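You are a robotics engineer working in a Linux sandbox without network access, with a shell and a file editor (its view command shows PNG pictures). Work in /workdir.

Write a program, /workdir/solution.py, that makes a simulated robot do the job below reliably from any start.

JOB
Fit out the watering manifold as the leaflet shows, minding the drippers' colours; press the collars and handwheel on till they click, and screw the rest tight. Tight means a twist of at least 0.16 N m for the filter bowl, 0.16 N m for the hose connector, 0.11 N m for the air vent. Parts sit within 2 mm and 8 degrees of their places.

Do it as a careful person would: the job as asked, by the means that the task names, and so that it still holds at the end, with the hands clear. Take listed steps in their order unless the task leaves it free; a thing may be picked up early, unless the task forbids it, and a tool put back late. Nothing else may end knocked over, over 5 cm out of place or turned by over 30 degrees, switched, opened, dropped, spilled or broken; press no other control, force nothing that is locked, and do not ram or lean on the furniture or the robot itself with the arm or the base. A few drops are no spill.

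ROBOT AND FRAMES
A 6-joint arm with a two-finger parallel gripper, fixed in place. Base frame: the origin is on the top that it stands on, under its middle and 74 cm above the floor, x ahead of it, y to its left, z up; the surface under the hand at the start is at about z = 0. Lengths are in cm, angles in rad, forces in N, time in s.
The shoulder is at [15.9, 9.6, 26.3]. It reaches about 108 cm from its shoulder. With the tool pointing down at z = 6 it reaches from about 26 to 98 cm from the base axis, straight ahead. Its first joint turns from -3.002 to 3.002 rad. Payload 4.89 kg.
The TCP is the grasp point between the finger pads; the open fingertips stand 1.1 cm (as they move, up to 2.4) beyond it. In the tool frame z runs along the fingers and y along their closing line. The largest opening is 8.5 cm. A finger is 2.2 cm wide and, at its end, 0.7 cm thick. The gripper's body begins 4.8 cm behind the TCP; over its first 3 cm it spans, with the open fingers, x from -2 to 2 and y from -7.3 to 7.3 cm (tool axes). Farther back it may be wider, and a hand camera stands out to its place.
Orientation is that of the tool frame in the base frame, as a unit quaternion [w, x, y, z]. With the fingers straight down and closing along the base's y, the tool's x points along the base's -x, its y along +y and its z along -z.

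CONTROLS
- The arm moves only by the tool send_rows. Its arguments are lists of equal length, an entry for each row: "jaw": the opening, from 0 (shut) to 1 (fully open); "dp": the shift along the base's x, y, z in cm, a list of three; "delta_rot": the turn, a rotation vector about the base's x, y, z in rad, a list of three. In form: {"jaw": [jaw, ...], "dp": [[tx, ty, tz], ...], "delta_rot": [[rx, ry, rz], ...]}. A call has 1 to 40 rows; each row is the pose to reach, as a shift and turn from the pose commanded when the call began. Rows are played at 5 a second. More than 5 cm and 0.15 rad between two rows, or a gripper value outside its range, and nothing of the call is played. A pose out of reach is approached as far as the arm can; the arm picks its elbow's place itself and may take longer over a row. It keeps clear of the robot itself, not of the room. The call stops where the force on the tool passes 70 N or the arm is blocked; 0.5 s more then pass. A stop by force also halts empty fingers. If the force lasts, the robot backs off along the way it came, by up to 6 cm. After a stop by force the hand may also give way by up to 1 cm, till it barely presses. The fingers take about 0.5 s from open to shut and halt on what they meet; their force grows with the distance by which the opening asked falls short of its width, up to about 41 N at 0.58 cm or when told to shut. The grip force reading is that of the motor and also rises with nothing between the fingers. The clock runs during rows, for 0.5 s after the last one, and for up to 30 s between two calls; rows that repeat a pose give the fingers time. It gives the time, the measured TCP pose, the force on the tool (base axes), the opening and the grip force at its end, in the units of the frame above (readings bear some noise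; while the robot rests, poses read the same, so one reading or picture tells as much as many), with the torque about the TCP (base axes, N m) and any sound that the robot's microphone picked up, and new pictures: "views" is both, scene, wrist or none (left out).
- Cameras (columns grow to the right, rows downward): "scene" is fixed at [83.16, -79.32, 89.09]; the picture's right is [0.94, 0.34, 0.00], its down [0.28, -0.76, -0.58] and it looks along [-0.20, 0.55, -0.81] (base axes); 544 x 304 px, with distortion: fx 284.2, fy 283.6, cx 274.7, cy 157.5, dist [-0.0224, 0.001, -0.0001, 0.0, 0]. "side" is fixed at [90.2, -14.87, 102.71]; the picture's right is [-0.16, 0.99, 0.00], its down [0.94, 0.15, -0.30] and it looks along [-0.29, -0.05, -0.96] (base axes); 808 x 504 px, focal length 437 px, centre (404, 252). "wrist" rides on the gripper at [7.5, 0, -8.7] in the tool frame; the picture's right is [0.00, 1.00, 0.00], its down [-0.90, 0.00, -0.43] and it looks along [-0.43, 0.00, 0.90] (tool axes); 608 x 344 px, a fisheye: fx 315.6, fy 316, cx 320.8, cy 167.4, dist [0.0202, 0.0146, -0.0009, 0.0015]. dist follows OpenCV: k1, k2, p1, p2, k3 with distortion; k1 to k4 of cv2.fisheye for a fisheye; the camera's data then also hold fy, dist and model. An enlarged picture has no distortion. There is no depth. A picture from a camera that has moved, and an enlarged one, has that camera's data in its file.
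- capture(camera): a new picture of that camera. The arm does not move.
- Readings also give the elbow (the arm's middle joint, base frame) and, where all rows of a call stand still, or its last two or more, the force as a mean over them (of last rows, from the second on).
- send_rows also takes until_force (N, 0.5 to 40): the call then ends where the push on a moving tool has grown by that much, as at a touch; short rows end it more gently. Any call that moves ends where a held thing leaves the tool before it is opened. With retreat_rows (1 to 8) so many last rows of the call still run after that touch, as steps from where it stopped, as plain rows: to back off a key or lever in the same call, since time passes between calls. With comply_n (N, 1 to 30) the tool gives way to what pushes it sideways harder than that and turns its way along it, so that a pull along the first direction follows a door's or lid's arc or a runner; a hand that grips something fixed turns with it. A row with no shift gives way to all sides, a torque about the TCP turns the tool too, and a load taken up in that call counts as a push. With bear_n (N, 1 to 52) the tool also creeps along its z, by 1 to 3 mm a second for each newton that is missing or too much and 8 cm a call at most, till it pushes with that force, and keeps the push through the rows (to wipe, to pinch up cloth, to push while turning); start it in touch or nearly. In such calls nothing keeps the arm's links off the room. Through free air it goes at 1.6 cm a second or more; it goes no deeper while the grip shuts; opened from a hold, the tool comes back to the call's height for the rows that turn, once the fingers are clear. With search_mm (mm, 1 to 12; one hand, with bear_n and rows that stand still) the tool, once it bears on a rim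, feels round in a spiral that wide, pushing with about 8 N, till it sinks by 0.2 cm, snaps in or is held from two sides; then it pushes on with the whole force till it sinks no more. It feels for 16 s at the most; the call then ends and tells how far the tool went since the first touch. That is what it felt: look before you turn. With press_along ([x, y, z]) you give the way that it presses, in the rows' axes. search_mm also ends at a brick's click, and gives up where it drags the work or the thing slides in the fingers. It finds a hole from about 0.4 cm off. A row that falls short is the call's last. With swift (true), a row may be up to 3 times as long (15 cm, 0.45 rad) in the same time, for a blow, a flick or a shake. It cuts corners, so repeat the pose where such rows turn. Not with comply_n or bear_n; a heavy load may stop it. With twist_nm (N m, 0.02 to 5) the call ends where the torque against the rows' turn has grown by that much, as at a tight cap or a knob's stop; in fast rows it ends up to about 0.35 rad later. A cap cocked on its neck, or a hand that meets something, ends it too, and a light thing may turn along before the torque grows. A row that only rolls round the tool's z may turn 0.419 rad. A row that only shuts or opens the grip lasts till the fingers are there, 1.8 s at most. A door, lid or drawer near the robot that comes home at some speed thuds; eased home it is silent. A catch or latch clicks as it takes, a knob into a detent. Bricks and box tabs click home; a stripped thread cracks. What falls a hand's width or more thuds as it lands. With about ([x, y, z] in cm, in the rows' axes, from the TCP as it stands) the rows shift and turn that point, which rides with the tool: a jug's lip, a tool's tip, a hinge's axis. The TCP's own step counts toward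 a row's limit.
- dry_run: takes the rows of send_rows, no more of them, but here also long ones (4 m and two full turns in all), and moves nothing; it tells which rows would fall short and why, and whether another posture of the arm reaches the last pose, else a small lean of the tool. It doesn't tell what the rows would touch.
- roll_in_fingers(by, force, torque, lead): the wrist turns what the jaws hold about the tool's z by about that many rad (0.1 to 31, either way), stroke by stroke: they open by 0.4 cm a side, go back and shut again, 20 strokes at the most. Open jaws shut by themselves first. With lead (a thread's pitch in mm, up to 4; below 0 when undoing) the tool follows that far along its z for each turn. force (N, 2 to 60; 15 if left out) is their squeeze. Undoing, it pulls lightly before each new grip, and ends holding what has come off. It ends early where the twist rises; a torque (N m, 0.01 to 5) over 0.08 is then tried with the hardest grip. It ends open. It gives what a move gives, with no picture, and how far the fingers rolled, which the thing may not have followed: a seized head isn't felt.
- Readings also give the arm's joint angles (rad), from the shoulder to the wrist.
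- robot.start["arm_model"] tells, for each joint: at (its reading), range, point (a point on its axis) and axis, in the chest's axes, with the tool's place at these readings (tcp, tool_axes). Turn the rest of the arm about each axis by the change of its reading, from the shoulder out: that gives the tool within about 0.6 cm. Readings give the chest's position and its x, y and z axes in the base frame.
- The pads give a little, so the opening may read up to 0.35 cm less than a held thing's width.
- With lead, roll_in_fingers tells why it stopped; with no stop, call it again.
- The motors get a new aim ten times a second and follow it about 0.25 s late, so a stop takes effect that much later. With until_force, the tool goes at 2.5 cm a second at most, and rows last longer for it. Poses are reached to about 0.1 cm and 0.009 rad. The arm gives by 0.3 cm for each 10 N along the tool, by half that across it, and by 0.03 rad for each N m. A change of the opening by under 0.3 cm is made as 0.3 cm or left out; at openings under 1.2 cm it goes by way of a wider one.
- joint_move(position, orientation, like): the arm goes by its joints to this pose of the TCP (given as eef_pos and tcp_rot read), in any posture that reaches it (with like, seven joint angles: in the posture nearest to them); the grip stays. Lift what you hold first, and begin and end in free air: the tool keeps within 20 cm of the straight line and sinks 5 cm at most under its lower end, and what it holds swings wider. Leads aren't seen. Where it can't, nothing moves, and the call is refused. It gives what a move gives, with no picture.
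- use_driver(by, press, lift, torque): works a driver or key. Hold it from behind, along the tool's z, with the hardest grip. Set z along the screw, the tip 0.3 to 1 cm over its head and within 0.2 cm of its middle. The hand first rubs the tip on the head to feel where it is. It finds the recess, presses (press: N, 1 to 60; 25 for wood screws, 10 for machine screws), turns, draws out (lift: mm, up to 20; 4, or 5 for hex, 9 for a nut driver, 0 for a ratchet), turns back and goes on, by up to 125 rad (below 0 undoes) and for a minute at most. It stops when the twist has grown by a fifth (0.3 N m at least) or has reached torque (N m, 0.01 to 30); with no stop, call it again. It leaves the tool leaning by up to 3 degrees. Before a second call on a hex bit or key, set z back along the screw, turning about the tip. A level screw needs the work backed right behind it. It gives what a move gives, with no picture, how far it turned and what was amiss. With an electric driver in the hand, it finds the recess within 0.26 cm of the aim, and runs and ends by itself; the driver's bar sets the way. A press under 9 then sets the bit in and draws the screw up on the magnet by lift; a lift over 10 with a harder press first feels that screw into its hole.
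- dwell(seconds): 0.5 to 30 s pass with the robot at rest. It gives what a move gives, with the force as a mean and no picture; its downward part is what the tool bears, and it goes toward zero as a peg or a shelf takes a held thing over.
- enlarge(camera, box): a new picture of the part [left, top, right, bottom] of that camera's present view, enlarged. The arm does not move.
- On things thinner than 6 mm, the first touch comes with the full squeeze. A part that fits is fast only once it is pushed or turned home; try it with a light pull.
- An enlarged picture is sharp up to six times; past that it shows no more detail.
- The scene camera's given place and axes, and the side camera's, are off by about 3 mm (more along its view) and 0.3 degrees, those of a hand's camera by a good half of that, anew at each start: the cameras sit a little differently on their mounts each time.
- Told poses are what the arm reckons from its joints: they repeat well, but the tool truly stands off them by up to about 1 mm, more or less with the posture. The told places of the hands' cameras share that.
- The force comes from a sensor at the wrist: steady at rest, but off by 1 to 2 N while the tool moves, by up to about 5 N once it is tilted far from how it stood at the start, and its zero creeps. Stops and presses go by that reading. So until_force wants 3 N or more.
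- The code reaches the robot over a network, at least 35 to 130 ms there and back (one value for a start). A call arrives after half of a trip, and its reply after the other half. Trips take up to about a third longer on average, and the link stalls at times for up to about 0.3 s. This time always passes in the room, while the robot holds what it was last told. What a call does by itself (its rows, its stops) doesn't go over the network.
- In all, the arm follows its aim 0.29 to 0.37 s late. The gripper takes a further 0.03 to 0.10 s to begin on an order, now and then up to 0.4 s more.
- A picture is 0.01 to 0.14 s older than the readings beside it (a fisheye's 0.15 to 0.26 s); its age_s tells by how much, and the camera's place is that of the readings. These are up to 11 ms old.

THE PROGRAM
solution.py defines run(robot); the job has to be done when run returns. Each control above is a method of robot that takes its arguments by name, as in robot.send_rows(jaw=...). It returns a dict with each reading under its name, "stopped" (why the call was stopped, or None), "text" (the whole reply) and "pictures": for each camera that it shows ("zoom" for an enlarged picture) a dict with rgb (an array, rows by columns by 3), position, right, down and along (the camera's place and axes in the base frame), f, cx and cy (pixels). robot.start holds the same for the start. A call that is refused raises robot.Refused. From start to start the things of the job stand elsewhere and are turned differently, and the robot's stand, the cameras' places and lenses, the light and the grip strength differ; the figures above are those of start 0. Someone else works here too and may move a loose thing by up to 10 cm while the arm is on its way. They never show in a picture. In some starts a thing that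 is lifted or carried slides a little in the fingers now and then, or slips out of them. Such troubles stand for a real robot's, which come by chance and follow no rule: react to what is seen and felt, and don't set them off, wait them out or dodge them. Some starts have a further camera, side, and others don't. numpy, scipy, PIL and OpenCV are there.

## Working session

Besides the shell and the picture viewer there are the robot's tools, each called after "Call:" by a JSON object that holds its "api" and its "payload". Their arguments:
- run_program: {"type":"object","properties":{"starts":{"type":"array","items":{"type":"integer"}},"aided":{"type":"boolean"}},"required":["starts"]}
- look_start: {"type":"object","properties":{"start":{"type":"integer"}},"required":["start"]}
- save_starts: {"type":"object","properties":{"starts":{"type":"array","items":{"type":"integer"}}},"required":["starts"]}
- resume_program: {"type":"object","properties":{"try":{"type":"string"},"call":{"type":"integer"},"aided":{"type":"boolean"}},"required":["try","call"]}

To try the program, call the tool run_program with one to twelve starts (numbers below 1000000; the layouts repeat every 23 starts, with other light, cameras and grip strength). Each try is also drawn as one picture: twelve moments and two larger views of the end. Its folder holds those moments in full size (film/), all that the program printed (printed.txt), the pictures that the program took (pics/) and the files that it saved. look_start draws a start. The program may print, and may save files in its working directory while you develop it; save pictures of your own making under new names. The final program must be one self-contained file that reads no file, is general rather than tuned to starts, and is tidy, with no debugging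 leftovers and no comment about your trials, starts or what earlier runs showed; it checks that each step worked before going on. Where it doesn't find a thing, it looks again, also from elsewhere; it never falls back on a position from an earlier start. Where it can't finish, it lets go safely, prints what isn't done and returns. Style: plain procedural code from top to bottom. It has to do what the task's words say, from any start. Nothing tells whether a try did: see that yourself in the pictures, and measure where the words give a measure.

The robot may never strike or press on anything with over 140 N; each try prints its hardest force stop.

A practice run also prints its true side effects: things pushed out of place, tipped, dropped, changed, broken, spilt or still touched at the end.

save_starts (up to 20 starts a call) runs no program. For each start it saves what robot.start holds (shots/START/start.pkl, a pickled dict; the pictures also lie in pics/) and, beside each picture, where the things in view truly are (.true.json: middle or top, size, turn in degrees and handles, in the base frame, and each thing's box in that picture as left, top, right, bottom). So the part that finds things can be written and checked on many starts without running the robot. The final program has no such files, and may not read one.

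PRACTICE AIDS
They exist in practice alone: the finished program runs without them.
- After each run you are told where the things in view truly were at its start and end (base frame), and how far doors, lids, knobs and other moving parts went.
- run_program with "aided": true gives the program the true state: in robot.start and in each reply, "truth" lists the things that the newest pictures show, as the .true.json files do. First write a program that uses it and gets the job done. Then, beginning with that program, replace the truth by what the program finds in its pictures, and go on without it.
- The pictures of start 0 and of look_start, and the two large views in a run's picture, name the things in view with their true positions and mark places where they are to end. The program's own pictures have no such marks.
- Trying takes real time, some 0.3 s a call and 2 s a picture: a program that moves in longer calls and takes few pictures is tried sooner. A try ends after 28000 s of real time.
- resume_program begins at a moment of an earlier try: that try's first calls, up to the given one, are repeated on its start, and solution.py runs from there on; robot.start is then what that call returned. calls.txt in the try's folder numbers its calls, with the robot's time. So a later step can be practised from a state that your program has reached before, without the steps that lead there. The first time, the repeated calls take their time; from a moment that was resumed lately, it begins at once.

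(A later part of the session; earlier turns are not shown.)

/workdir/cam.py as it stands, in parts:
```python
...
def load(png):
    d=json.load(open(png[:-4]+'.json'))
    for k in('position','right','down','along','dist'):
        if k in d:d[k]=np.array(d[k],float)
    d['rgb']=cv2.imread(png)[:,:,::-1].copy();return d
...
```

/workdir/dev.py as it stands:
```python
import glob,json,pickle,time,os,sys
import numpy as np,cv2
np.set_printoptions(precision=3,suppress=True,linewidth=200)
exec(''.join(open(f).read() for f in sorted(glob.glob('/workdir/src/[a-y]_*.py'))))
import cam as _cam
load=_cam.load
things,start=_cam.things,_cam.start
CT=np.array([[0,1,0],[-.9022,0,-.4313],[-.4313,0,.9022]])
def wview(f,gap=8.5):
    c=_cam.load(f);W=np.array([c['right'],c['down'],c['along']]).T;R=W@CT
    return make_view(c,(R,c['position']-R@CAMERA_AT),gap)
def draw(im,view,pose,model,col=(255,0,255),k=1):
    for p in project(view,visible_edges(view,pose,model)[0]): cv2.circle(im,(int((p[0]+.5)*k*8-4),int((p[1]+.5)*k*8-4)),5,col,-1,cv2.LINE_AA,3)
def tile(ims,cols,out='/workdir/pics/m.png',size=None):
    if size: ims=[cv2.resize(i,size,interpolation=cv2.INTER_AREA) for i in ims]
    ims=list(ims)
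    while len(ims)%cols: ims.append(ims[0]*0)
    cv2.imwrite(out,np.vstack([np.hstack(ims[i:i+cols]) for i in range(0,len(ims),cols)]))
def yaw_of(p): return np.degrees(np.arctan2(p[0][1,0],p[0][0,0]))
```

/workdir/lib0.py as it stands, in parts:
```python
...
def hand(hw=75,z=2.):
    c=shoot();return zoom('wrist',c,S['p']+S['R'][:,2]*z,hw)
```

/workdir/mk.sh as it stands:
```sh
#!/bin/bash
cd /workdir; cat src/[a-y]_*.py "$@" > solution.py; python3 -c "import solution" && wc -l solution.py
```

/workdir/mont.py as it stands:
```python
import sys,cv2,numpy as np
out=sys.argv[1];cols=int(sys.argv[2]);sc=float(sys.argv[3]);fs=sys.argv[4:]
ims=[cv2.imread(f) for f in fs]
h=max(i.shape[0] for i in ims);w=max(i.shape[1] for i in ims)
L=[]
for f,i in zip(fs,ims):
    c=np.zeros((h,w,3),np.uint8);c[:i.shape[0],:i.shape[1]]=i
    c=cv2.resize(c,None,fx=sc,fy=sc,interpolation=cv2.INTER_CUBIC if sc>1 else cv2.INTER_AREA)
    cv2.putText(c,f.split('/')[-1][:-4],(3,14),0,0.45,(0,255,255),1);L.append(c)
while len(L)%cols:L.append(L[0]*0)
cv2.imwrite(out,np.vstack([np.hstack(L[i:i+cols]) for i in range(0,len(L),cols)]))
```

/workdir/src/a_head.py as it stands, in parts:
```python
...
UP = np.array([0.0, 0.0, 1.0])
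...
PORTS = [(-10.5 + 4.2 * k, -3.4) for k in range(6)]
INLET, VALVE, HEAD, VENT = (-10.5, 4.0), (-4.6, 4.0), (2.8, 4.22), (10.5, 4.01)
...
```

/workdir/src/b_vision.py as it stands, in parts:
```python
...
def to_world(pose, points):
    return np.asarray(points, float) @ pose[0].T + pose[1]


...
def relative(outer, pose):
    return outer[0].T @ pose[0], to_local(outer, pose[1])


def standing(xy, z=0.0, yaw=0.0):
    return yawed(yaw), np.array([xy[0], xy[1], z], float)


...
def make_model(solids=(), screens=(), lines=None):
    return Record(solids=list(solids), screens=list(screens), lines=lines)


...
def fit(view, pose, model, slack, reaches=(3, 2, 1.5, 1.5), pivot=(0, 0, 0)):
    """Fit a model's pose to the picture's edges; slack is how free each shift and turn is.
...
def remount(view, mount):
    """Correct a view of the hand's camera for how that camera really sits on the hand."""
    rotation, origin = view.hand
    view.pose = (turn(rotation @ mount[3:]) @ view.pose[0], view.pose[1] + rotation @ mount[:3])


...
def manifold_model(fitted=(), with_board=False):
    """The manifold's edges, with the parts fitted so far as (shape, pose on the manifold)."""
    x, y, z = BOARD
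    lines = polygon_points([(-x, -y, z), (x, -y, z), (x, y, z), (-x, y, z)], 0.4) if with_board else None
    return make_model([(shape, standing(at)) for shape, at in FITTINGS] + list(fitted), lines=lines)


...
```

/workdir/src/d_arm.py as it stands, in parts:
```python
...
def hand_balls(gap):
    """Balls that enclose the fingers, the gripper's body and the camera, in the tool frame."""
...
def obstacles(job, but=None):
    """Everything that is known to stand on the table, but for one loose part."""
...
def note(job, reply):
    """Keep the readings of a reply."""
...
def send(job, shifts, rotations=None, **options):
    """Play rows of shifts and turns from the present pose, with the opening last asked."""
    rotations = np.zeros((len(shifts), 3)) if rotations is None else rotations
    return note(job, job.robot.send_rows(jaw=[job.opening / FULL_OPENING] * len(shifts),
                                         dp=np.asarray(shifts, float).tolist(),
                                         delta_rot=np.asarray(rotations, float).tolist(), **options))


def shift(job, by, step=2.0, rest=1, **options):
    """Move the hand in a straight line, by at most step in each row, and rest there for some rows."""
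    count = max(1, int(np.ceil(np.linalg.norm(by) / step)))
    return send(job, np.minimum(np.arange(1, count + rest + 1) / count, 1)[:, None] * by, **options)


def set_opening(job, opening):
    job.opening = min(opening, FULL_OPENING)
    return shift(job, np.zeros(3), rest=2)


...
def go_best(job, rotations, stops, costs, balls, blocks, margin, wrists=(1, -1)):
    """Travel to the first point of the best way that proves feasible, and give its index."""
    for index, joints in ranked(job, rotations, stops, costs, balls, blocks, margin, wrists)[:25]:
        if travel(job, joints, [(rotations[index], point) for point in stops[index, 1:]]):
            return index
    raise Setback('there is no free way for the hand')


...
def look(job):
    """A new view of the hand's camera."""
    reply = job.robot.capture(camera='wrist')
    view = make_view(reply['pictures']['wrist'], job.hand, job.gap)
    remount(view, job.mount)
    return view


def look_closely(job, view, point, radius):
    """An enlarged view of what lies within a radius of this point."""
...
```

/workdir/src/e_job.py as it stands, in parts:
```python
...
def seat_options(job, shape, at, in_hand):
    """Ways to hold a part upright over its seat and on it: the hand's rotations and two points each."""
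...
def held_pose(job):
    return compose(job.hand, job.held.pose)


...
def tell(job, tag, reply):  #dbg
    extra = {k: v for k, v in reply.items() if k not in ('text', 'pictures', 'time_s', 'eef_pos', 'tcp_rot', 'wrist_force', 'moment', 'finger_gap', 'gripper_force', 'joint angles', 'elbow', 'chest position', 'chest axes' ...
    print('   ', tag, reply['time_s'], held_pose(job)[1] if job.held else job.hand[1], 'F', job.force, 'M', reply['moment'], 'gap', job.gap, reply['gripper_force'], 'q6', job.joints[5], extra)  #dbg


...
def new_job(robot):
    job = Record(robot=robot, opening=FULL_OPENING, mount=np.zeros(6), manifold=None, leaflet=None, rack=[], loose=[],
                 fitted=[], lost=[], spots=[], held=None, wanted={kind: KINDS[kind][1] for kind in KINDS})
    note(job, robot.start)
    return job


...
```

View /workdir/pics/m.png

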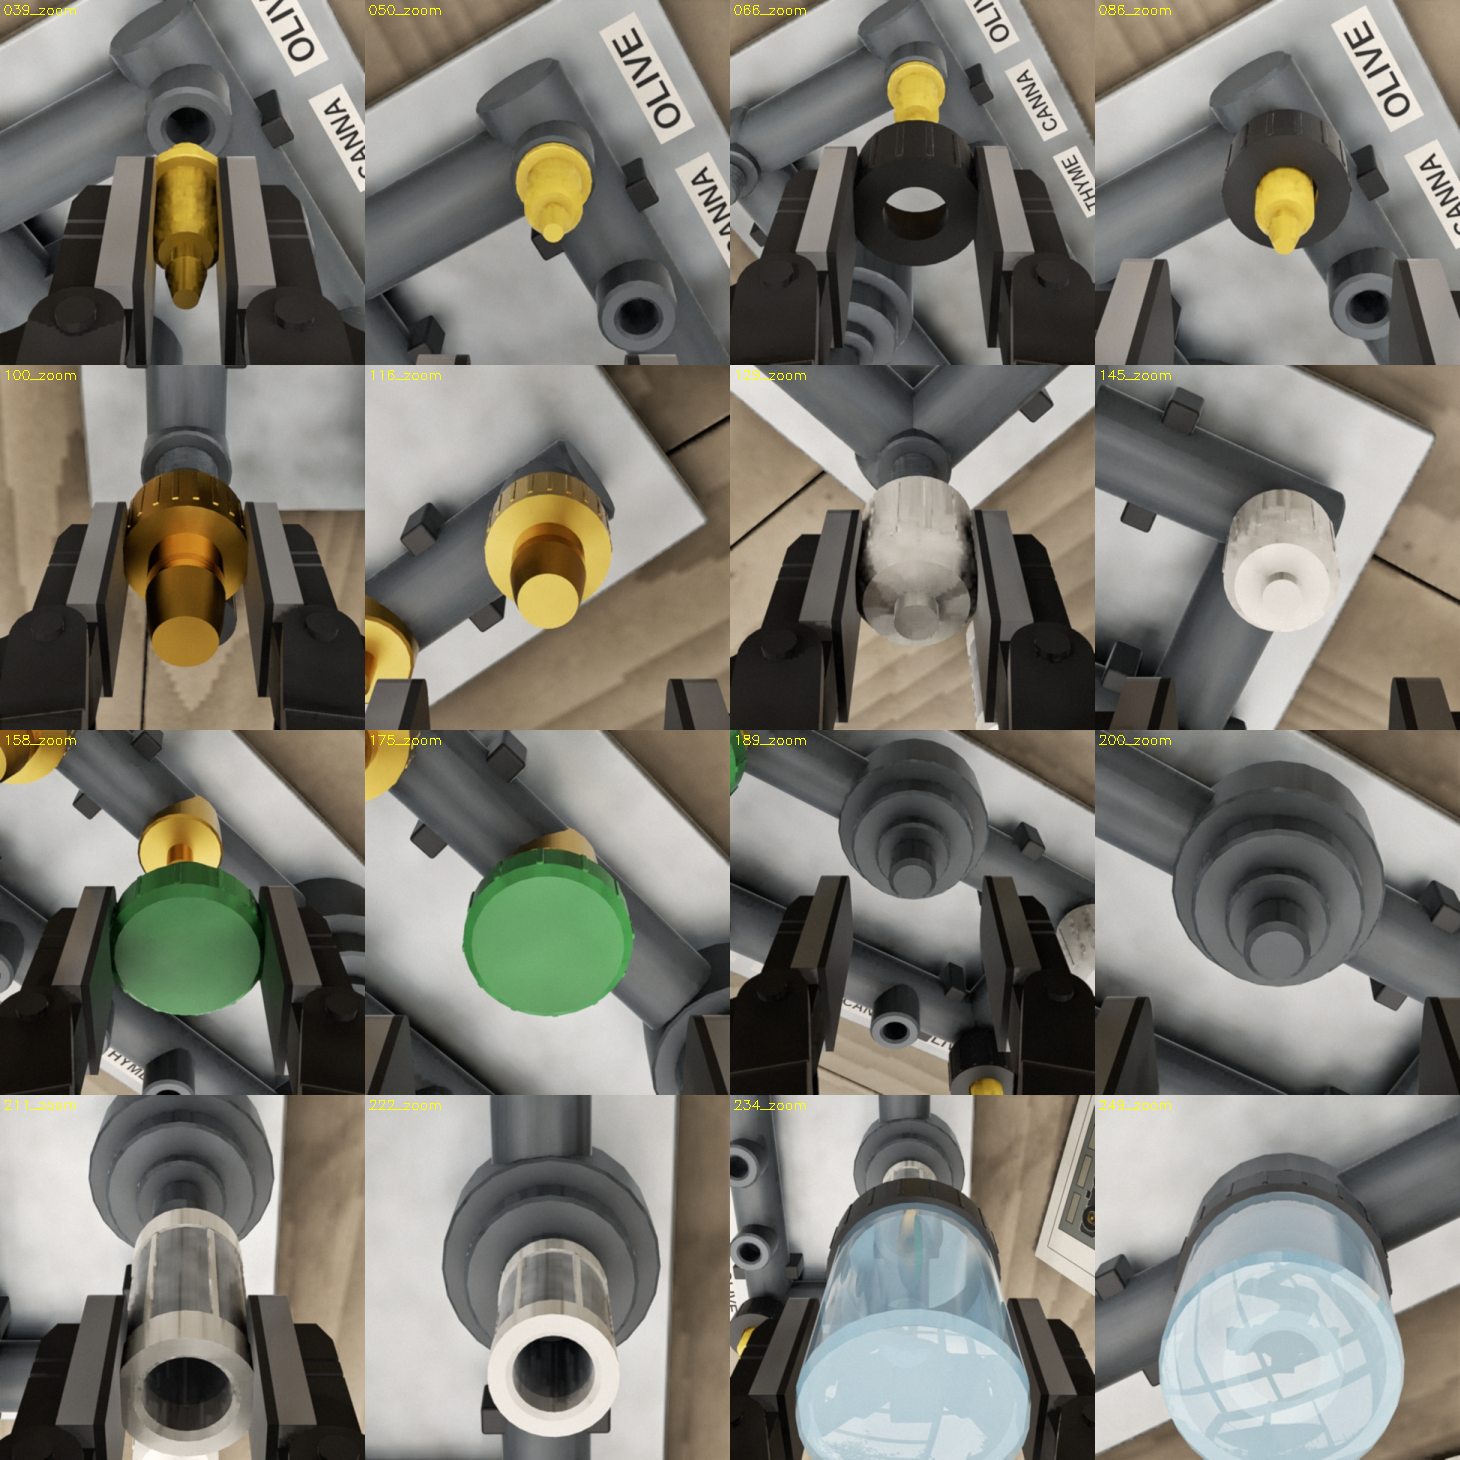

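```bash
cd /workdir && sed -n 145,160p runs/017_start11/calls.txt | cut -c1-260; ls shots/11 shots/11/pics 2>/dev/null; python3 - <<'E'
import json,glob
for f in glob.glob('/workdir/shots/11/pics/*side*.true.json')+glob.glob('/workdir/shots/11/*side*.true.json'):
    d=json.load(open(f))
    for t in (d if isinstance(d,list) else d.get('things',d)): print(t)
E
```

```text
145 376.6 s send_rows
146 378.3 s send_rows
147 378.3 s capture
148 378.4 s enlarge
149 380.0 s send_rows
150 380.5 s dry_run
151 383.6 s send_rows
152 383.6 s capture
153 384.9 s send_rows
154 386.0 s send_rows
155 388.5 s send_rows
156 390.0 s send_rows
157 391.5 s send_rows
158 391.7 s dry_run
159 395.0 s send_rows
160 395.0 s capture
shots/11:
pics
start.pkl

shots/11/pics:
000_scene.json
000_scene.png
000_scene.true.json
000_side.json
000_side.png
000_side.true.json
000_wrist.json
000_wrist.png
000_wrist.true.json
{'name': 'watering manifold', 'centre': [39.0, 8.8, 3.4], 'size': [27.0, 14.8, 6.8], 'yaw': -41.0, 'tilt': 0, 'foot_top_z': [0.0, 6.8], 'box': [314, 277, 443, 373]}
{'name': 'blue dripper', 'centre': [19.7, 32.3, 2.7], 'size': [1.7, 1.7, 4.2], 'yaw': -43.0, 'tilt': 0, 'foot_top_z': [0.6, 4.8]}
{'name': 'yellow dripper', 'centre': [16.6, 35.2, 2.7], 'size': [1.7, 1.7, 4.2], 'yaw': -43.0, 'tilt': 0, 'foot_top_z': [0.6, 4.8], 'box': [501, 224, 509, 231]}
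{'name': 'red dripper', 'centre': [13.6, 38.1, 2.7], 'size': [1.7, 1.7, 4.2], 'yaw': -43.0, 'tilt': 0, 'foot_top_z': [0.6, 4.8], 'box': [515, 212, 523, 220]}
{'name': 'red dripper', 'centre': [16.6, 41.3, 2.7], 'size': [1.7, 1.7, 4.2], 'yaw': -43.0, 'tilt': 0, 'foot_top_z': [0.6, 4.8], 'box': [527, 227, 535, 234]}
{'name': 'blue dripper', 'centre': [22.7, 35.6, 2.7], 'size': [1.7, 1.7, 4.2], 'yaw': -43.0, 'tilt': 0, 'foot_top_z': [0.6, 4.8], 'box': [501, 250, 507, 257]}
{'name': 'yellow dripper', 'centre': [19.6, 38.4, 2.7], 'size': [1.7, 1.7, 4.2], 'yaw': -43.0, 'tilt': 0, 'foot_top_z': [0.6, 4.8], 'box': [513, 238, 521, 246]}
{'name': 'filter seal', 'centre': [32.2, -15.3, 0.4], 'size': [3.8, 3.6, 0.8], 'yaw': -59.0, 'tilt': 0, 'foot_top_z': [0.0, 0.8], 'box': [271, 258, 288, 275]}
{'name': 'filter screen', 'centre': [58.0, 8.7, 2.5], 'size': [2.4, 2.3, 5.0], 'yaw': -9.0, 'tilt': 0, 'foot_top_z': [0.0, 5.0], 'box': [361, 387, 373, 400]}
{'name': 'locking collar', 'centre': [0.7, 17.7, 0.8], 'size': [2.8, 2.7, 1.6], 'yaw': -19.0, 'tilt': 0, 'foot_top_z': [0.0, 1.6], 'box': [432, 145, 445, 159]}
{'name': 'locking collar', 'centre': [4.5, 26.5, 0.8], 'size': [2.8, 2.7, 1.6], 'yaw': -69.0, 'tilt': 0, 'foot_top_z': [0.0, 1.6], 'box': [467, 166, 480, 179]}
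{'name': 'locking collar', 'centre': [19.1, 16.8, 0.8], 'size': [2.8, 2.7, 1.6], 'yaw': -34.0, 'tilt': 0, 'foot_top_z': [0.0, 1.6], 'box': [418, 222, 429, 228]}
{'name': 'locking collar', 'centre': [5.0, 39.1, 0.8], 'size': [2.8, 2.7, 1.6], 'yaw': -23.0, 'tilt': 0, 'foot_top_z': [0.0, 1.6], 'box': [520, 175, 533, 188]}
{'name': 'locking collar', 'centre': [7.2, 32.6, 0.8], 'size': [2.8, 2.7, 1.6], 'yaw': -55.0, 'tilt': 0, 'foot_top_z': [0.0, 1.6], 'box': [491, 181, 504, 194]}
{'name': 'locking collar', 'centre': [27.8, 23.2, 0.8], 'size': [2.8, 2.7, 1.6], 'yaw': -79.0, 'tilt': 0, 'foot_top_z': [0.0, 1.6]}
{'name': 'filter bowl', 'centre': [66.8, 2.6, 3.9], 'size': [5.2, 5.2, 7.8], 'yaw': -37.0, 'tilt': 0, 'foot_top_z': [0.0, 7.8], 'box': [320, 416, 347, 445]}
```

View /workdir/runs/017_start11/pics/180_wrist.png

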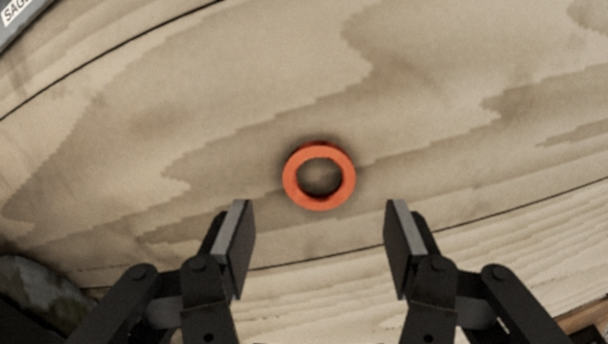

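```bash
cd /workdir && cat > exp/seal.py <<'E'
def run(robot):
    job = new_job(robot)
    job.opening = 5.56
    print(job.hand, job.gap)
    for o in (4.2, 3.7, 3.4, 3.1, 2.8, 2.5, 2.0, 0):
        r = set_opening(job, o)
        print(o, job.gap, r['gripper_force'], job.force, job.hand[1], r.get('heard'))
        if o in (3.4, 2.8, 0):
            view = look(job)
            look_closely(job, view, job.hand[1] - 1.5 * UP, 3.5)
    r = shift(job, 3 * UP)
    print(job.gap, r['gripper_force'], job.force)
    view = look(job)
    look_closely(job, view, job.hand[1] - 1.5 * UP, 3.5)
E
./mk.sh exp/seal.py
```

```text
1315 solution.py
```

Call:
{"api": "resume_program", "payload": {"try": "017_start11", "call": 155}}

```text
start 11: the program ran to its end; ended at 402 s after 17 calls; force stops 1, the hardest at 107 N; side effects: dm seal is still touched; picture: runs/018_start11/film.png
truly, at the start (base frame, cm): watering manifold middle [39.0, 8.8, 3.4], turned -41.0 degrees; blue dripper middle [19.7, 32.3, 2.7], turned -43.0 degrees; yellow dripper middle [16.6, 35.2, 2.7], turned -43.0 degrees; red dripper middle [13.6, 38.1, 2.7], turned -43.0 degrees; red dripper middle [16.6, 41.3, 2.7], turned -43.0 degrees; blue dripper middle [22.7, 35.6, 2.7], turned -43.0 degrees; yellow dripper middle [19.6, 38.4, 2.7], turned -43.0 degrees; filter seal middle [32.2, -15.3, 0.4], turned -59.0 degrees; filter screen middle [58.0, 8.7, 2.5], turned -9.0 degrees; locking collar middle [0.7, 17.7, 0.8], turned -19.0 degrees; locking collar middle [4.5, 26.5, 0.8], turned -69.0 degrees; locking collar middle [19.1, 16.8, 0.8], turned -34.0 degrees; locking collar middle [5.0, 39.1, 0.8], turned -23.0 degrees; locking collar middle [7.2, 32.6, 0.8], turned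 -55.0 degrees; locking collar middle [27.8, 23.2, 0.8], turned -79.0 degrees; filter bowl middle [66.8, 2.6, 3.9], turned -37.0 degrees
truly, at the end (base frame, cm): watering manifold middle [38.8, 8.7, 3.4], turned -41.0 degrees; blue dripper middle [19.7, 32.3, 2.7], turned -43.0 degrees; yellow dripper middle [16.6, 35.2, 2.7], turned -43.0 degrees; red dripper middle [13.6, 38.1, 2.7], turned -43.0 degrees; red dripper middle [16.6, 41.3, 2.7], turned -43.0 degrees; blue dripper middle [22.7, 35.6, 2.7], turned -43.0 degrees; yellow dripper middle [44.6, -0.7, 5.7], turned -115.0 degrees; filter seal middle [32.3, -15.3, 3.4], turned -58.0 degrees; filter screen middle [58.0, 8.7, 2.5], turned -9.0 degrees; locking collar middle [0.7, 17.7, 0.8], turned -19.0 degrees; locking collar middle [4.5, 26.5, 0.8], turned -69.0 degrees; locking collar middle [19.1, 16.8, 0.8], turned -34.0 degrees; locking collar middle [44.6, -0.7, 4.7], turned -106.0 degrees; locking collar middle [7.2, 32.6, 0.8], turned -55.0 degrees; locking collar middle [27.8, 23.2, 0.8], turned -79.0 degrees; filter bowl middle [66.8, 2.6, 3.9], turned -37.0 degrees
(array([[ 0.87 ,  0.493, -0.001],
       [ 0.493, -0.87 , -0.004],
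       [-0.003,  0.003, -1.   ]]), array([ 32.19, -15.29,   2.48])) 5.59
4.2 4.2 0.0 [-0.7   0.58  0.33] [ 32.19 -15.28   2.47] None
3.7 3.72 1.1 [-0.73  0.58  0.41] [ 32.18 -15.28   2.47] None
3.4 3.37 1.3 [-0.87  0.61  0.37] [ 32.18 -15.28   2.47] None
3.1 3.13 2.2 [-0.87  0.62  0.89] [ 32.18 -15.28   2.48] None
2.8 2.81 3.6 [-0.94  0.61  0.4 ] [ 32.18 -15.28   2.48] None
2.5 2.57 5.6 [-0.93  0.83  0.35] [ 32.18 -15.27   2.47] None
2.0 2.28 10.8 [-0.81  0.43  0.35] [ 32.17 -15.27   2.47] None
0 1.92 38.8 [-0.81  0.68  0.64] [ 32.23 -15.37   2.51] None
1.89 39.0 [-1.  -0.3 -0.6]
```

```bash
cd /workdir && ls runs/018_start11/pics; python3 mont.py pics/m.png 4 0.6 runs/018_start11/pics/*zoom.png
```

```text
188_wrist.json
188_wrist.png
189_zoom.json
189_zoom.png
192_wrist.json
192_wrist.png
193_zoom.json
193_zoom.png
198_wrist.json
198_wrist.png
199_zoom.json
199_zoom.png
201_wrist.json
201_wrist.png
202_zoom.json
202_zoom.png
```

View /workdir/pics/m.png

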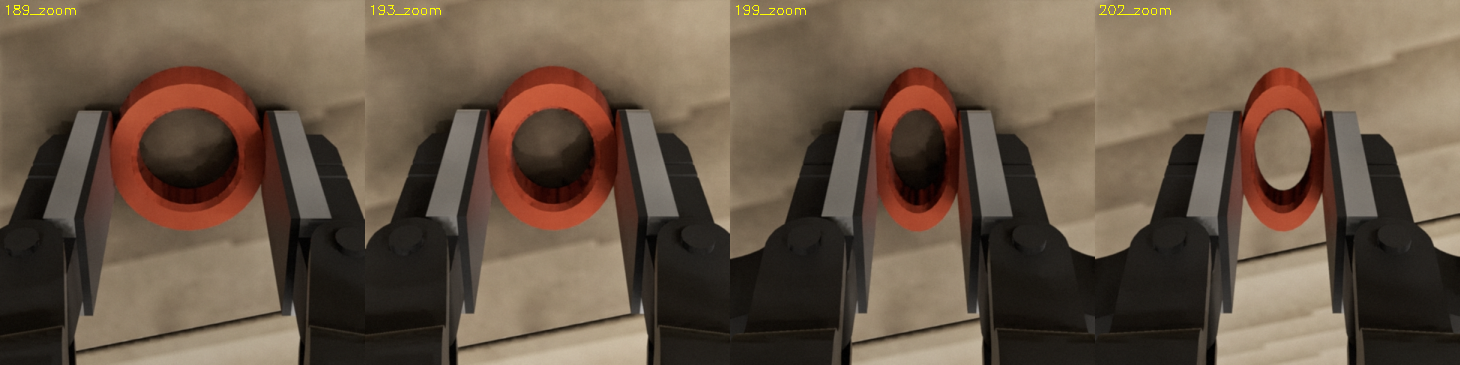

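```bash
cd /workdir && cat > exp/seal.py <<'E'
def run(robot):
    job = new_job(robot)
    job.opening = 5.56
    job.manifold = standing((38.9, 8.72), 0, -0.7135)
    job.leaflet = standing((38.624, 27.444), 0, -0.71)
    job.mount = np.array([0.109, -0.026, -0.359, -0.001, 0, 0])
    job.fitted = [('dripper', standing(PORTS[5], 3.58)), ('hose connector', standing(INLET, 3.7)), ('air vent', standing(VENT, 3.75)), ('handwheel', standing(VALVE, 4.05))]
    r = set_opening(job, 2.9)
    job.held = Record(kind='filter seal', shape='filter seal', pose=relative(job.hand, standing((32.212, -15.326))))
    job.held.pose[1][1] = 0
    tell(job, 'grip', r)
    tell(job, 'lift', shift(job, 2.2 * UP, .8))
    rotations, stops = seat_options(job, 'filter seal', HEAD, job.held.pose)
    index = go_best(job, rotations, stops, np.zeros(len(stops)), hand_balls(4.5), obstacles(job), 0, [1])
    view = look(job)
    look_closely(job, view, held_pose(job)[1], 4)
    model = manifold_model(job.fitted)
    model.screens = [('filter seal', relative(job.manifold, held_pose(job)))]
    job.manifold, quality = fit(view, job.manifold, model, (.3, .3, 0, 0, 0, .005), (5, 3, 2, 1.5), pivot=HEAD + (0,))
    print(job.manifold[1], quality)
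    seat = to_world(job.manifold, HEAD + (0,))
    for z in (7.1, 6.3, 5.6, 5.4, 5.3, 5.2, 5.1, 5.0, 4.9, 4.8, 4.7, 4.6):
        r = shift(job, seat + z * UP - held_pose(job)[1], 0.3, rest=2)
        tell(job, f'z {z}', r)
        if z in (5.4, 4.9) or job.force[2] > 8:
            view = look(job)
            look_closely(job, view, held_pose(job)[1], 4)
        if job.force[2] > 8:
            break
    tell(job, 'open', set_opening(job, 4.5))
    view = look(job)
    look_closely(job, view, held_pose(job)[1], 4)
    shift(job, 4 * UP)
    view = look(job)
    look_closely(job, view, seat + 5 * UP, 4)
E
./mk.sh exp/seal.py
```

```text
1336 solution.py
```

Call:
{"api": "resume_program", "payload": {"try": "017_start11", "call": 155}}

```text
start 11: the program ran to its end; ended at 414 s after 28 calls; force stops 0; side effects: none; picture: runs/019_start11/film.png
truly, at the start (base frame, cm): watering manifold middle [39.0, 8.8, 3.4], turned -41.0 degrees; blue dripper middle [19.7, 32.3, 2.7], turned -43.0 degrees; yellow dripper middle [16.6, 35.2, 2.7], turned -43.0 degrees; red dripper middle [13.6, 38.1, 2.7], turned -43.0 degrees; red dripper middle [16.6, 41.3, 2.7], turned -43.0 degrees; blue dripper middle [22.7, 35.6, 2.7], turned -43.0 degrees; yellow dripper middle [19.6, 38.4, 2.7], turned -43.0 degrees; filter seal middle [32.2, -15.3, 0.4], turned -59.0 degrees; filter screen middle [58.0, 8.7, 2.5], turned -9.0 degrees; locking collar middle [0.7, 17.7, 0.8], turned -19.0 degrees; locking collar middle [4.5, 26.5, 0.8], turned -69.0 degrees; locking collar middle [19.1, 16.8, 0.8], turned -34.0 degrees; locking collar middle [5.0, 39.1, 0.8], turned -23.0 degrees; locking collar middle [7.2, 32.6, 0.8], turned -55.0 degrees; locking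 collar middle [27.8, 23.2, 0.8], turned -79.0 degrees; filter bowl middle [66.8, 2.6, 3.9], turned -37.0 degrees
truly, at the end (base frame, cm): watering manifold middle [38.8, 8.7, 3.4], turned -41.0 degrees; blue dripper middle [19.7, 32.3, 2.7], turned -43.0 degrees; yellow dripper middle [16.6, 35.2, 2.7], turned -43.0 degrees; red dripper middle [13.6, 38.1, 2.7], turned -43.0 degrees; red dripper middle [16.6, 41.3, 2.7], turned -43.0 degrees; blue dripper middle [22.7, 35.6, 2.7], turned -43.0 degrees; yellow dripper middle [44.6, -0.7, 5.7], turned -115.0 degrees; filter seal middle [43.7, 10.1, 5.4], turned -9.0 degrees; filter screen middle [58.0, 8.7, 2.5], turned -9.0 degrees; locking collar middle [0.7, 17.7, 0.8], turned -19.0 degrees; locking collar middle [4.5, 26.5, 0.8], turned -69.0 degrees; locking collar middle [19.1, 16.8, 0.8], turned -34.0 degrees; locking collar middle [44.6, -0.7, 4.7], turned -106.0 degrees; locking collar middle [7.2, 32.6, 0.8], turned -55.0 degrees; locking collar middle [27.8, 23.2, 0.8], turned -79.0 degrees; filter bowl middle [66.8, 2.6, 3.9], turned -37.0 degrees
    grip 390.2 [ 32.195 -15.297  -0.   ] F [-0.63  0.59  0.32] M [-0.09, -0.11, 0.01] gap 2.96 2.6 q6 1.642 {'stops so far': '1, the hardest at 107 N'}
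    lift 391.7 [ 32.195 -15.307   2.26 ] F [-0.4  0.7 -0.4] M [-0.11, -0.07, 0.0] gap 2.96 2.7 q6 1.642 {'stops so far': '1, the hardest at 107 N'}
[38.831  8.65  -0.   ] 0.41418218056881245
    z 7.1 397.3 [43.777 10.058  7.09 ] F [-0.63 -0.25 -0.28] M [0.06, -0.1, 0.0] gap 2.96 2.9 q6 1.672 {'stops so far': '1, the hardest at 107 N'}
    z 6.3 399.7 [43.707 10.018  6.31 ] F [-0.69  0.5   0.56] M [-0.08, -0.11, 0.02] gap 3.81 39.3 q6 1.67 {'stops so far': '1, the hardest at 107 N'}
    z 5.6 401.4 [43.717 10.028  5.58 ] F [-0.55  0.15  0.22] M [-0.03, -0.09, 0.02] gap 3.81 40.0 q6 1.67 {'stops so far': '1, the hardest at 107 N'}
    z 5.4 402.7 [43.627 10.018  5.39 ] F [-0.72  0.69 -0.08] M [-0.17, -0.08, 0.0] gap 3.81 39.3 q6 1.67 {'stops so far': '1, the hardest at 107 N'}
    z 5.3 404.1 [43.717 10.118  5.28 ] F [-0.62  0.29  0.07] M [-0.01, -0.11, 0.01] gap 3.81 39.0 q6 1.674 {'stops so far': '1, the hardest at 107 N'}
    z 5.2 405.4 [43.697 10.018  5.28 ] F [-0.69  0.29  0.51] M [-0.05, -0.08, -0.01] gap 3.81 39.8 q6 1.67 {'stops so far': '1, the hardest at 107 N'}
    z 5.1 406.7 [43.717  9.998  5.12 ] F [-0.33  0.2   0.88] M [-0.03, -0.11, 0.01] gap 3.81 39.5 q6 1.67 {'stops so far': '1, the hardest at 107 N'}
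    z 5.0 408.0 [43.714 10.018  5.11 ] F [ 0.58 -1.92  4.77] M [-0.08, -0.11, 0.0] gap 3.81 39.0 q6 1.674 {'stops so far': '1, the hardest at 107 N'}
    z 4.9 409.3 [43.701 10.082  4.92 ] F [-0.34 -0.47  6.76] M [0.03, 0.03, 0.0] gap 3.81 39.4 q6 1.672 {'stops so far': '1, the hardest at 107 N'}
    z 4.8 410.8 [43.701 10.082  4.92 ] F [-2.42  0.23  9.8 ] M [-0.01, -0.07, 0.01] gap 3.81 39.5 q6 1.672 {'stops so far': '1, the hardest at 107 N'}
    open 412.9 [43.697 10.078  4.92 ] F [-0.35  0.11  0.9 ] M [-0.01, -0.06, 0.0] gap 4.49 0.1 q6 1.672 {'stops so far': '1, the hardest at 107 N'}
```

```bash
cd /workdir && python3 mont.py pics/m.png 5 0.5 runs/019_start11/pics/*zoom.png; ls runs/019_start11/pics | grep zoom.png
```

```text
191_zoom.png
197_zoom.png
205_zoom.png
208_zoom.png
211_zoom.png
214_zoom.png
```

View /workdir/pics/m.png

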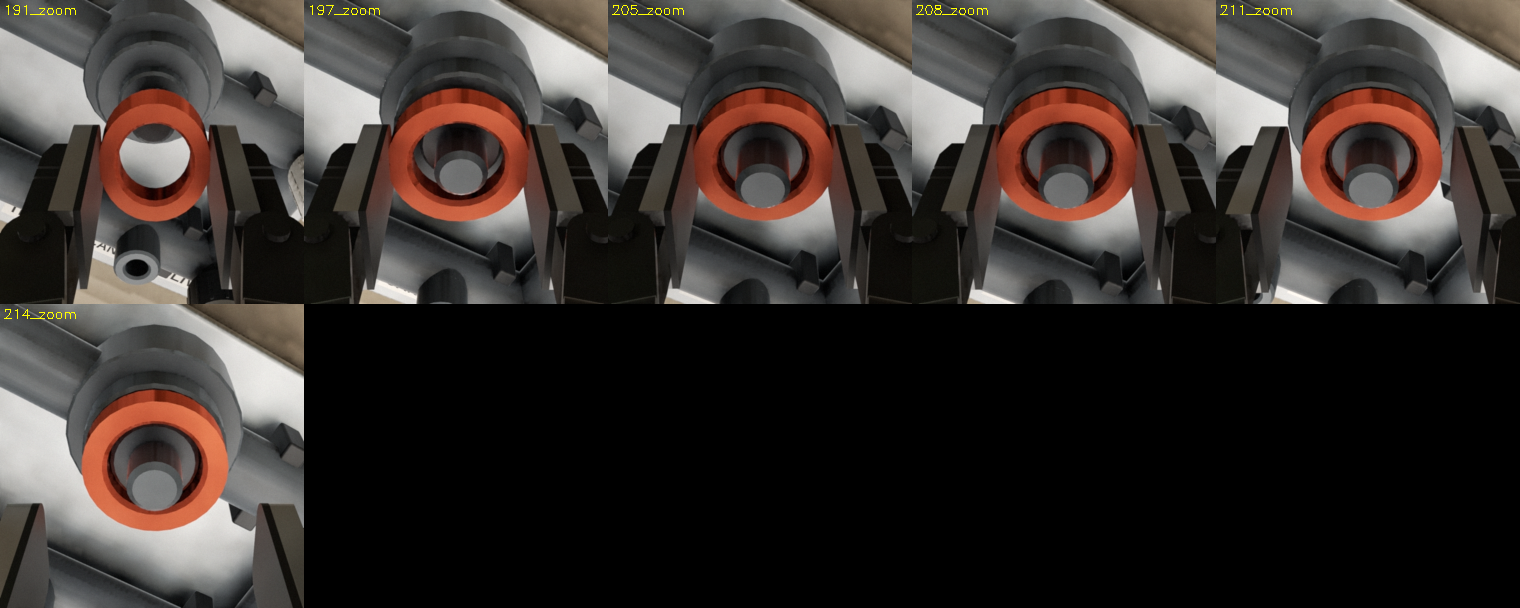

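```bash
cd /workdir && cat > t10.py <<'E'
from dev import *
ims=[]
for f in ('runs/017_start11/pics/200_zoom.png','runs/017_start11/pics/189_zoom.png'):
    v=wview(f,4.5); remount(v,np.array([0.109,-0.026,-0.359,-0.001,0,0]))
    man=standing((38.83,8.65),0,-0.7135)
    m=make_model([('head',standing(HEAD))])
    man,q=fit(v,man,m,(.3,.3,0,0,0,0),(9,6,4,3,2))
    print(man[1],q,v.pose[1])
    im=v.rgb[:,:,::-1].astype(float); im=np.clip((im-20)*1.9,0,255).astype(np.uint8)
    im=cv2.resize(im,None,fx=1.3,fy=1.3,interpolation=cv2.INTER_CUBIC)
    ims.append(im.copy())
    draw(im,v,man,m,k=1.3)
    ims.append(im)
tile(ims[:2],2)
E
python3 t10.py
```

```text
[38.848  8.65   0.   ] 0.6244874519516541 [45.333 17.423 20.969]
[38.84   8.633  0.   ] 0.6451436989058341 [45.325 17.682 19.609]
```

View /workdir/pics/m.png

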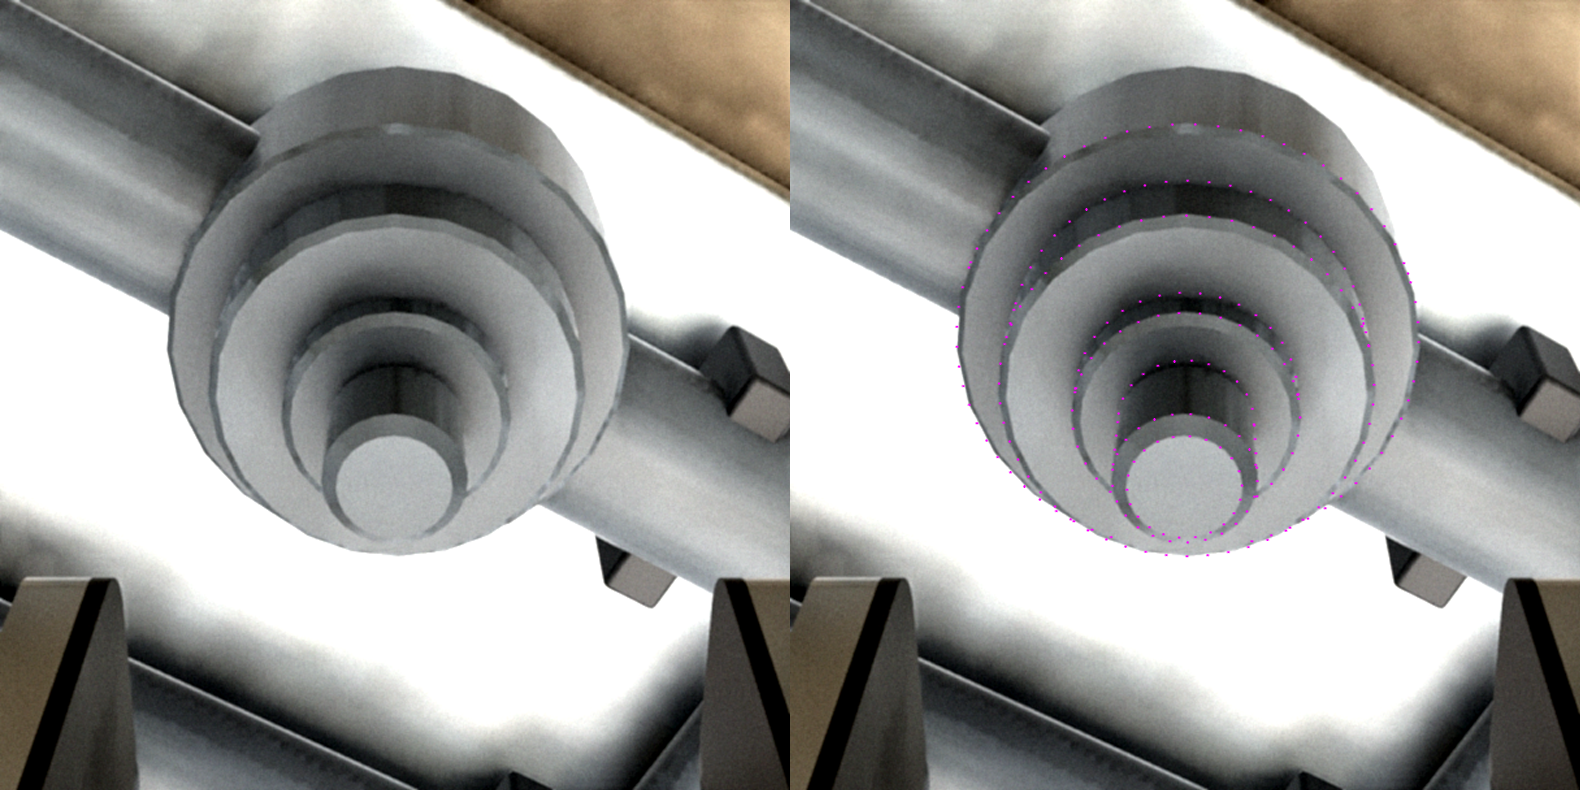

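```bash
cd /workdir && tail -16 runs/019_start11/calls.txt; cat > exp/seal2.py <<'E'
def run(robot):
    job = new_job(robot)
    job.opening = 2.9
    job.held = Record(kind='filter seal', shape='filter seal', pose=(np.diag([-1., 1, -1]), np.array([0, 0, 2.48])))
    for force in (8, 12, 16, 20, 25, 30):
        tell(job, f'bear {force}', send(job, np.zeros((6, 3)), bear_n=force))
    tell(job, 'open', set_opening(job, 4.5))
    shift(job, 4 * UP)
    view = look(job)
    look_closely(job, view, job.hand[1] - 6 * UP, 4)
E
./mk.sh exp/seal2.py
```

```text
168 404.1 s send_rows
169 405.4 s send_rows
170 406.7 s send_rows
171 408.0 s send_rows
172 409.3 s send_rows
173 409.4 s capture
174 409.4 s enlarge
175 410.8 s send_rows
176 410.8 s capture
177 410.9 s enlarge
178 412.9 s send_rows
179 412.9 s capture
180 413.0 s enlarge
181 414.4 s send_rows
182 414.4 s capture
183 414.4 s enlarge
1311 solution.py
```

Call:
{"api": "resume_program", "payload": {"try": "019_start11", "call": 175}}

```text
start 11: the program ran to its end; ended at 426 s after 10 calls; force stops 0; side effects: none; picture: runs/020_start11/film.png
truly, at the start (base frame, cm): watering manifold middle [39.0, 8.8, 3.4], turned -41.0 degrees; blue dripper middle [19.7, 32.3, 2.7], turned -43.0 degrees; yellow dripper middle [16.6, 35.2, 2.7], turned -43.0 degrees; red dripper middle [13.6, 38.1, 2.7], turned -43.0 degrees; red dripper middle [16.6, 41.3, 2.7], turned -43.0 degrees; blue dripper middle [22.7, 35.6, 2.7], turned -43.0 degrees; yellow dripper middle [19.6, 38.4, 2.7], turned -43.0 degrees; filter seal middle [32.2, -15.3, 0.4], turned -59.0 degrees; filter screen middle [58.0, 8.7, 2.5], turned -9.0 degrees; locking collar middle [0.7, 17.7, 0.8], turned -19.0 degrees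; locking collar middle [4.5, 26.5, 0.8], turned -69.0 degrees; locking collar middle [19.1, 16.8, 0.8], turned -34.0 degrees; locking collar middle [5.0, 39.1, 0.8], turned -23.0 degrees; locking collar middle [7.2, 32.6, 0.8], turned -55.0 degrees; locking collar middle [27.8, 23.2, 0.8], turned -79.0 degrees; filter bowl middle [66.8, 2.6, 3.9], turned -37.0 degrees
truly, at the end (base frame, cm): watering manifold middle [38.8, 8.7, 3.4], turned -41.0 degrees; blue dripper middle [19.7, 32.3, 2.7], turned -43.0 degrees; yellow dripper middle [16.6, 35.2, 2.7], turned -43.0 degrees; red dripper middle [13.6, 38.1, 2.7], turned -43.0 degrees; red dripper middle [16.6, 41.3, 2.7], turned -43.0 degrees; blue dripper middle [22.7, 35.6, 2.7], turned -43.0 degrees; yellow dripper middle [44.6, -0.7, 5.7], turned -115.0 degrees; filter seal middle [43.7, 10.1, 5.2], turned -9.0 degrees; filter screen middle [58.0, 8.7, 2.5], turned -9.0 degrees; locking collar middle [0.7, 17.7, 0.8], turned -19.0 degrees; locking collar middle [4.5, 26.5, 0.8], turned -69.0 degrees; locking collar middle [19.1, 16.8, 0.8], turned -34.0 degrees; locking collar middle [44.6, -0.7, 4.7], turned -106.0 degrees; locking collar middle [7.2, 32.6, 0.8], turned -55.0 degrees; locking collar middle [27.8, 23.2, 0.8], turned -79.0 degrees; filter bowl middle [66.8, 2.6, 3.9], turned -37.0 degrees
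    bear 8 412.7 [43.692 10.094  4.93 ] F [-2.02  0.19  8.08] M [-0.01, -0.02, 0.01] gap 3.81 40.2 q6 1.672 {'stops so far': '1, the hardest at 107 N'}
    bear 12 414.6 [43.692 10.094  4.92 ] F [-2.98  0.24 11.69] M [0.01, -0.02, 0.0] gap 3.81 39.5 q6 1.672 {'stops so far': '1, the hardest at 107 N'}
    bear 16 416.5 [43.743 10.079  4.74 ] F [-1.59  0.22 13.76] M [-0.01, -0.13, 0.01] gap 3.81 39.2 q6 1.672 {'stops so far': '1, the hardest at 107 N'}
    bear 20 418.4 [43.753 10.079  4.7  ] F [-1.89  0.31 19.32] M [0.0, 0.01, 0.0] gap 3.81 40.1 q6 1.672 {'stops so far': '1, the hardest at 107 N'}
    bear 25 420.3 [43.732 10.079  4.64 ] F [-3.04  0.31 23.36] M [0.04, -0.06, -0.04] gap 3.81 39.7 q6 1.674 {'stops so far': '1, the hardest at 107 N'}
    bear 30 422.2 [43.732 10.064  4.54 ] F [-4.16  0.67 29.14] M [0.01, 0.14, -0.03] gap 3.81 39.7 q6 1.674 {'stops so far': '1, the hardest at 107 N'}
    open 424.6 [43.722 10.064  4.54 ] F [-0.69  0.32  0.59] M [-0.06, -0.1, 0.01] gap 4.49 0.1 q6 1.674 {'stops so far': '1, the hardest at 107 N'}
```

```bash
cd /workdir && grep -n roll runs/017_start11/calls.txt; cat > exp/strip.py <<'E'
def run(robot):
    job = new_job(robot)
    for torque in (0.2, 0.28, 0.36, 0.45, 0.6, 0.8):
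        reply = note(job, robot.roll_in_fingers(by=3, force=20, torque=torque, lead=2))
        tell(job, f'roll {torque}', reply)
        if 'crack' in reply['text']:
            break
E
./mk.sh exp/strip.py
```

```text
89:89 187.5 s roll_in_fingers
90:90 199.9 s roll_in_fingers
91:91 211.9 s roll_in_fingers
114:114 301.4 s roll_in_fingers
115:115 325.7 s roll_in_fingers
116:116 337.6 s roll_in_fingers
210:210 522.1 s roll_in_fingers
211:211 545.5 s roll_in_fingers
212:212 557.7 s roll_in_fingers
1308 solution.py
```

Call:
{"api": "resume_program", "payload": {"try": "017_start11", "call": 116}}

```text
start 11: the program ran to its end; ended at 442 s after 6 calls; force stops 1, the hardest at 107 N; side effects: none; picture: runs/021_start11/film.png
truly, at the start (base frame, cm): watering manifold middle [39.0, 8.8, 3.4], turned -41.0 degrees; blue dripper middle [19.7, 32.3, 2.7], turned -43.0 degrees; yellow dripper middle [16.6, 35.2, 2.7], turned -43.0 degrees; red dripper middle [13.6, 38.1, 2.7], turned -43.0 degrees; red dripper middle [16.6, 41.3, 2.7], turned -43.0 degrees; blue dripper middle [22.7, 35.6, 2.7], turned -43.0 degrees; yellow dripper middle [19.6, 38.4, 2.7], turned -43.0 degrees; filter seal middle [32.2, -15.3, 0.4], turned -59.0 degrees; filter screen middle [58.0, 8.7, 2.5], turned -9.0 degrees; locking collar middle [0.7, 17.7, 0.8], turned -19.0 degrees; locking collar middle [4.5, 26.5, 0.8], turned -69.0 degrees; locking collar middle [19.1, 16.8, 0.8], turned -34.0 degrees; locking collar middle [5.0, 39.1, 0.8], turned -23.0 degrees; locking collar middle [7.2, 32.6, 0.8], turned -55.0 degrees; locking collar middle [27.8, 23.2, 0.8], turned -79.0 degrees; filter bowl middle [66.8, 2.6, 3.9], turned -37.0 degrees
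truly, at the end (base frame, cm): watering manifold middle [38.9, 8.7, 3.4], turned -41.0 degrees; yellow dripper middle [16.6, 35.2, 2.7], turned -43.0 degrees; red dripper middle [13.6, 38.1, 2.7], turned -43.0 degrees; red dripper middle [16.6, 41.3, 2.7], turned -43.0 degrees; blue dripper middle [22.7, 35.6, 2.7], turned -43.0 degrees; yellow dripper middle [44.6, -0.7, 5.7], turned -115.0 degrees; filter seal middle [32.2, -15.3, 0.4], turned -59.0 degrees; filter screen middle [58.0, 8.7, 2.5], turned -9.0 degrees; locking collar middle [0.7, 17.7, 0.8], turned -19.0 degrees; locking collar middle [4.5, 26.5, 0.8], turned -69.0 degrees; locking collar middle [19.1, 16.8, 0.8], turned -34.0 degrees; locking collar middle [44.6, -0.7, 4.7], turned -107.0 degrees; locking collar middle [7.2, 32.6, 0.8], turned -55.0 degrees; locking collar middle [27.8, 23.2, 0.8], turned -79.0 degrees; filter bowl middle [66.8, 2.6, 3.9], turned -37.0 degrees; hose connector middle [33.5, 18.6, 5.8], turned -25.0 degrees
    roll 0.2 349.6 [49.4   4.92  7.01] F [-0.52  0.32 -0.13] M [-0.05, -0.09, -0.01] gap 3.72 0.0 q6 1.777 {'stopped': 'the twist at the wrist rose to the torque asked for', 'stops so far': '1, the hardest at 107 N', 'fingers rolled': 0.017, 'strokes': 2}
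    roll 0.28 361.8 [49.42  4.95  7.01] F [-1.06  0.08 -0.35] M [-0.02, -0.19, 0.0] gap 3.72 0.1 q6 1.977 {'stopped': 'the twist at the wrist rose to the torque asked for', 'stops so far': '1, the hardest at 107 N', 'fingers rolled': 0.087, 'strokes': 2}
    roll 0.36 374.2 [49.46  4.95  7.03] F [-0.43  0.4  -0.35] M [-0.07, -0.08, -0.02] gap 3.67 0.0 q6 2.171 {'stopped': 'the twist at the wrist rose to the torque asked for', 'stops so far': '1, the hardest at 107 N', 'fingers rolled': 0.087, 'strokes': 2}
    roll 0.45 398.5 [49.43  4.93  6.97] F [-0.72 -0.02 -0.29] M [0.01, -0.09, 0.0] gap 3.72 0.0 q6 1.23 {'stopped': 'the twist at the wrist rose to the torque asked for', 'stops so far': '1, the hardest at 107 N', 'fingers rolled': 1.082, 'strokes': 3}
    roll 0.6 416.9 [49.42  4.91  6.95] F [-1.12  0.19  0.7 ] M [-0.06, -0.15, 0.0] gap 3.64 0.0 q6 2.124 {'stops so far': '1, the hardest at 107 N', 'fingers rolled': 3.002, 'strokes': 2}
    roll 0.8 441.9 [49.46  4.96  6.92] F [-0.97  0.1  -0.44] M [-0.03, -0.14, 0.0] gap 3.72 0.2 q6 1.976 {'stops so far': '1, the hardest at 107 N', 'fingers rolled': 3.002, 'strokes': 3}
```

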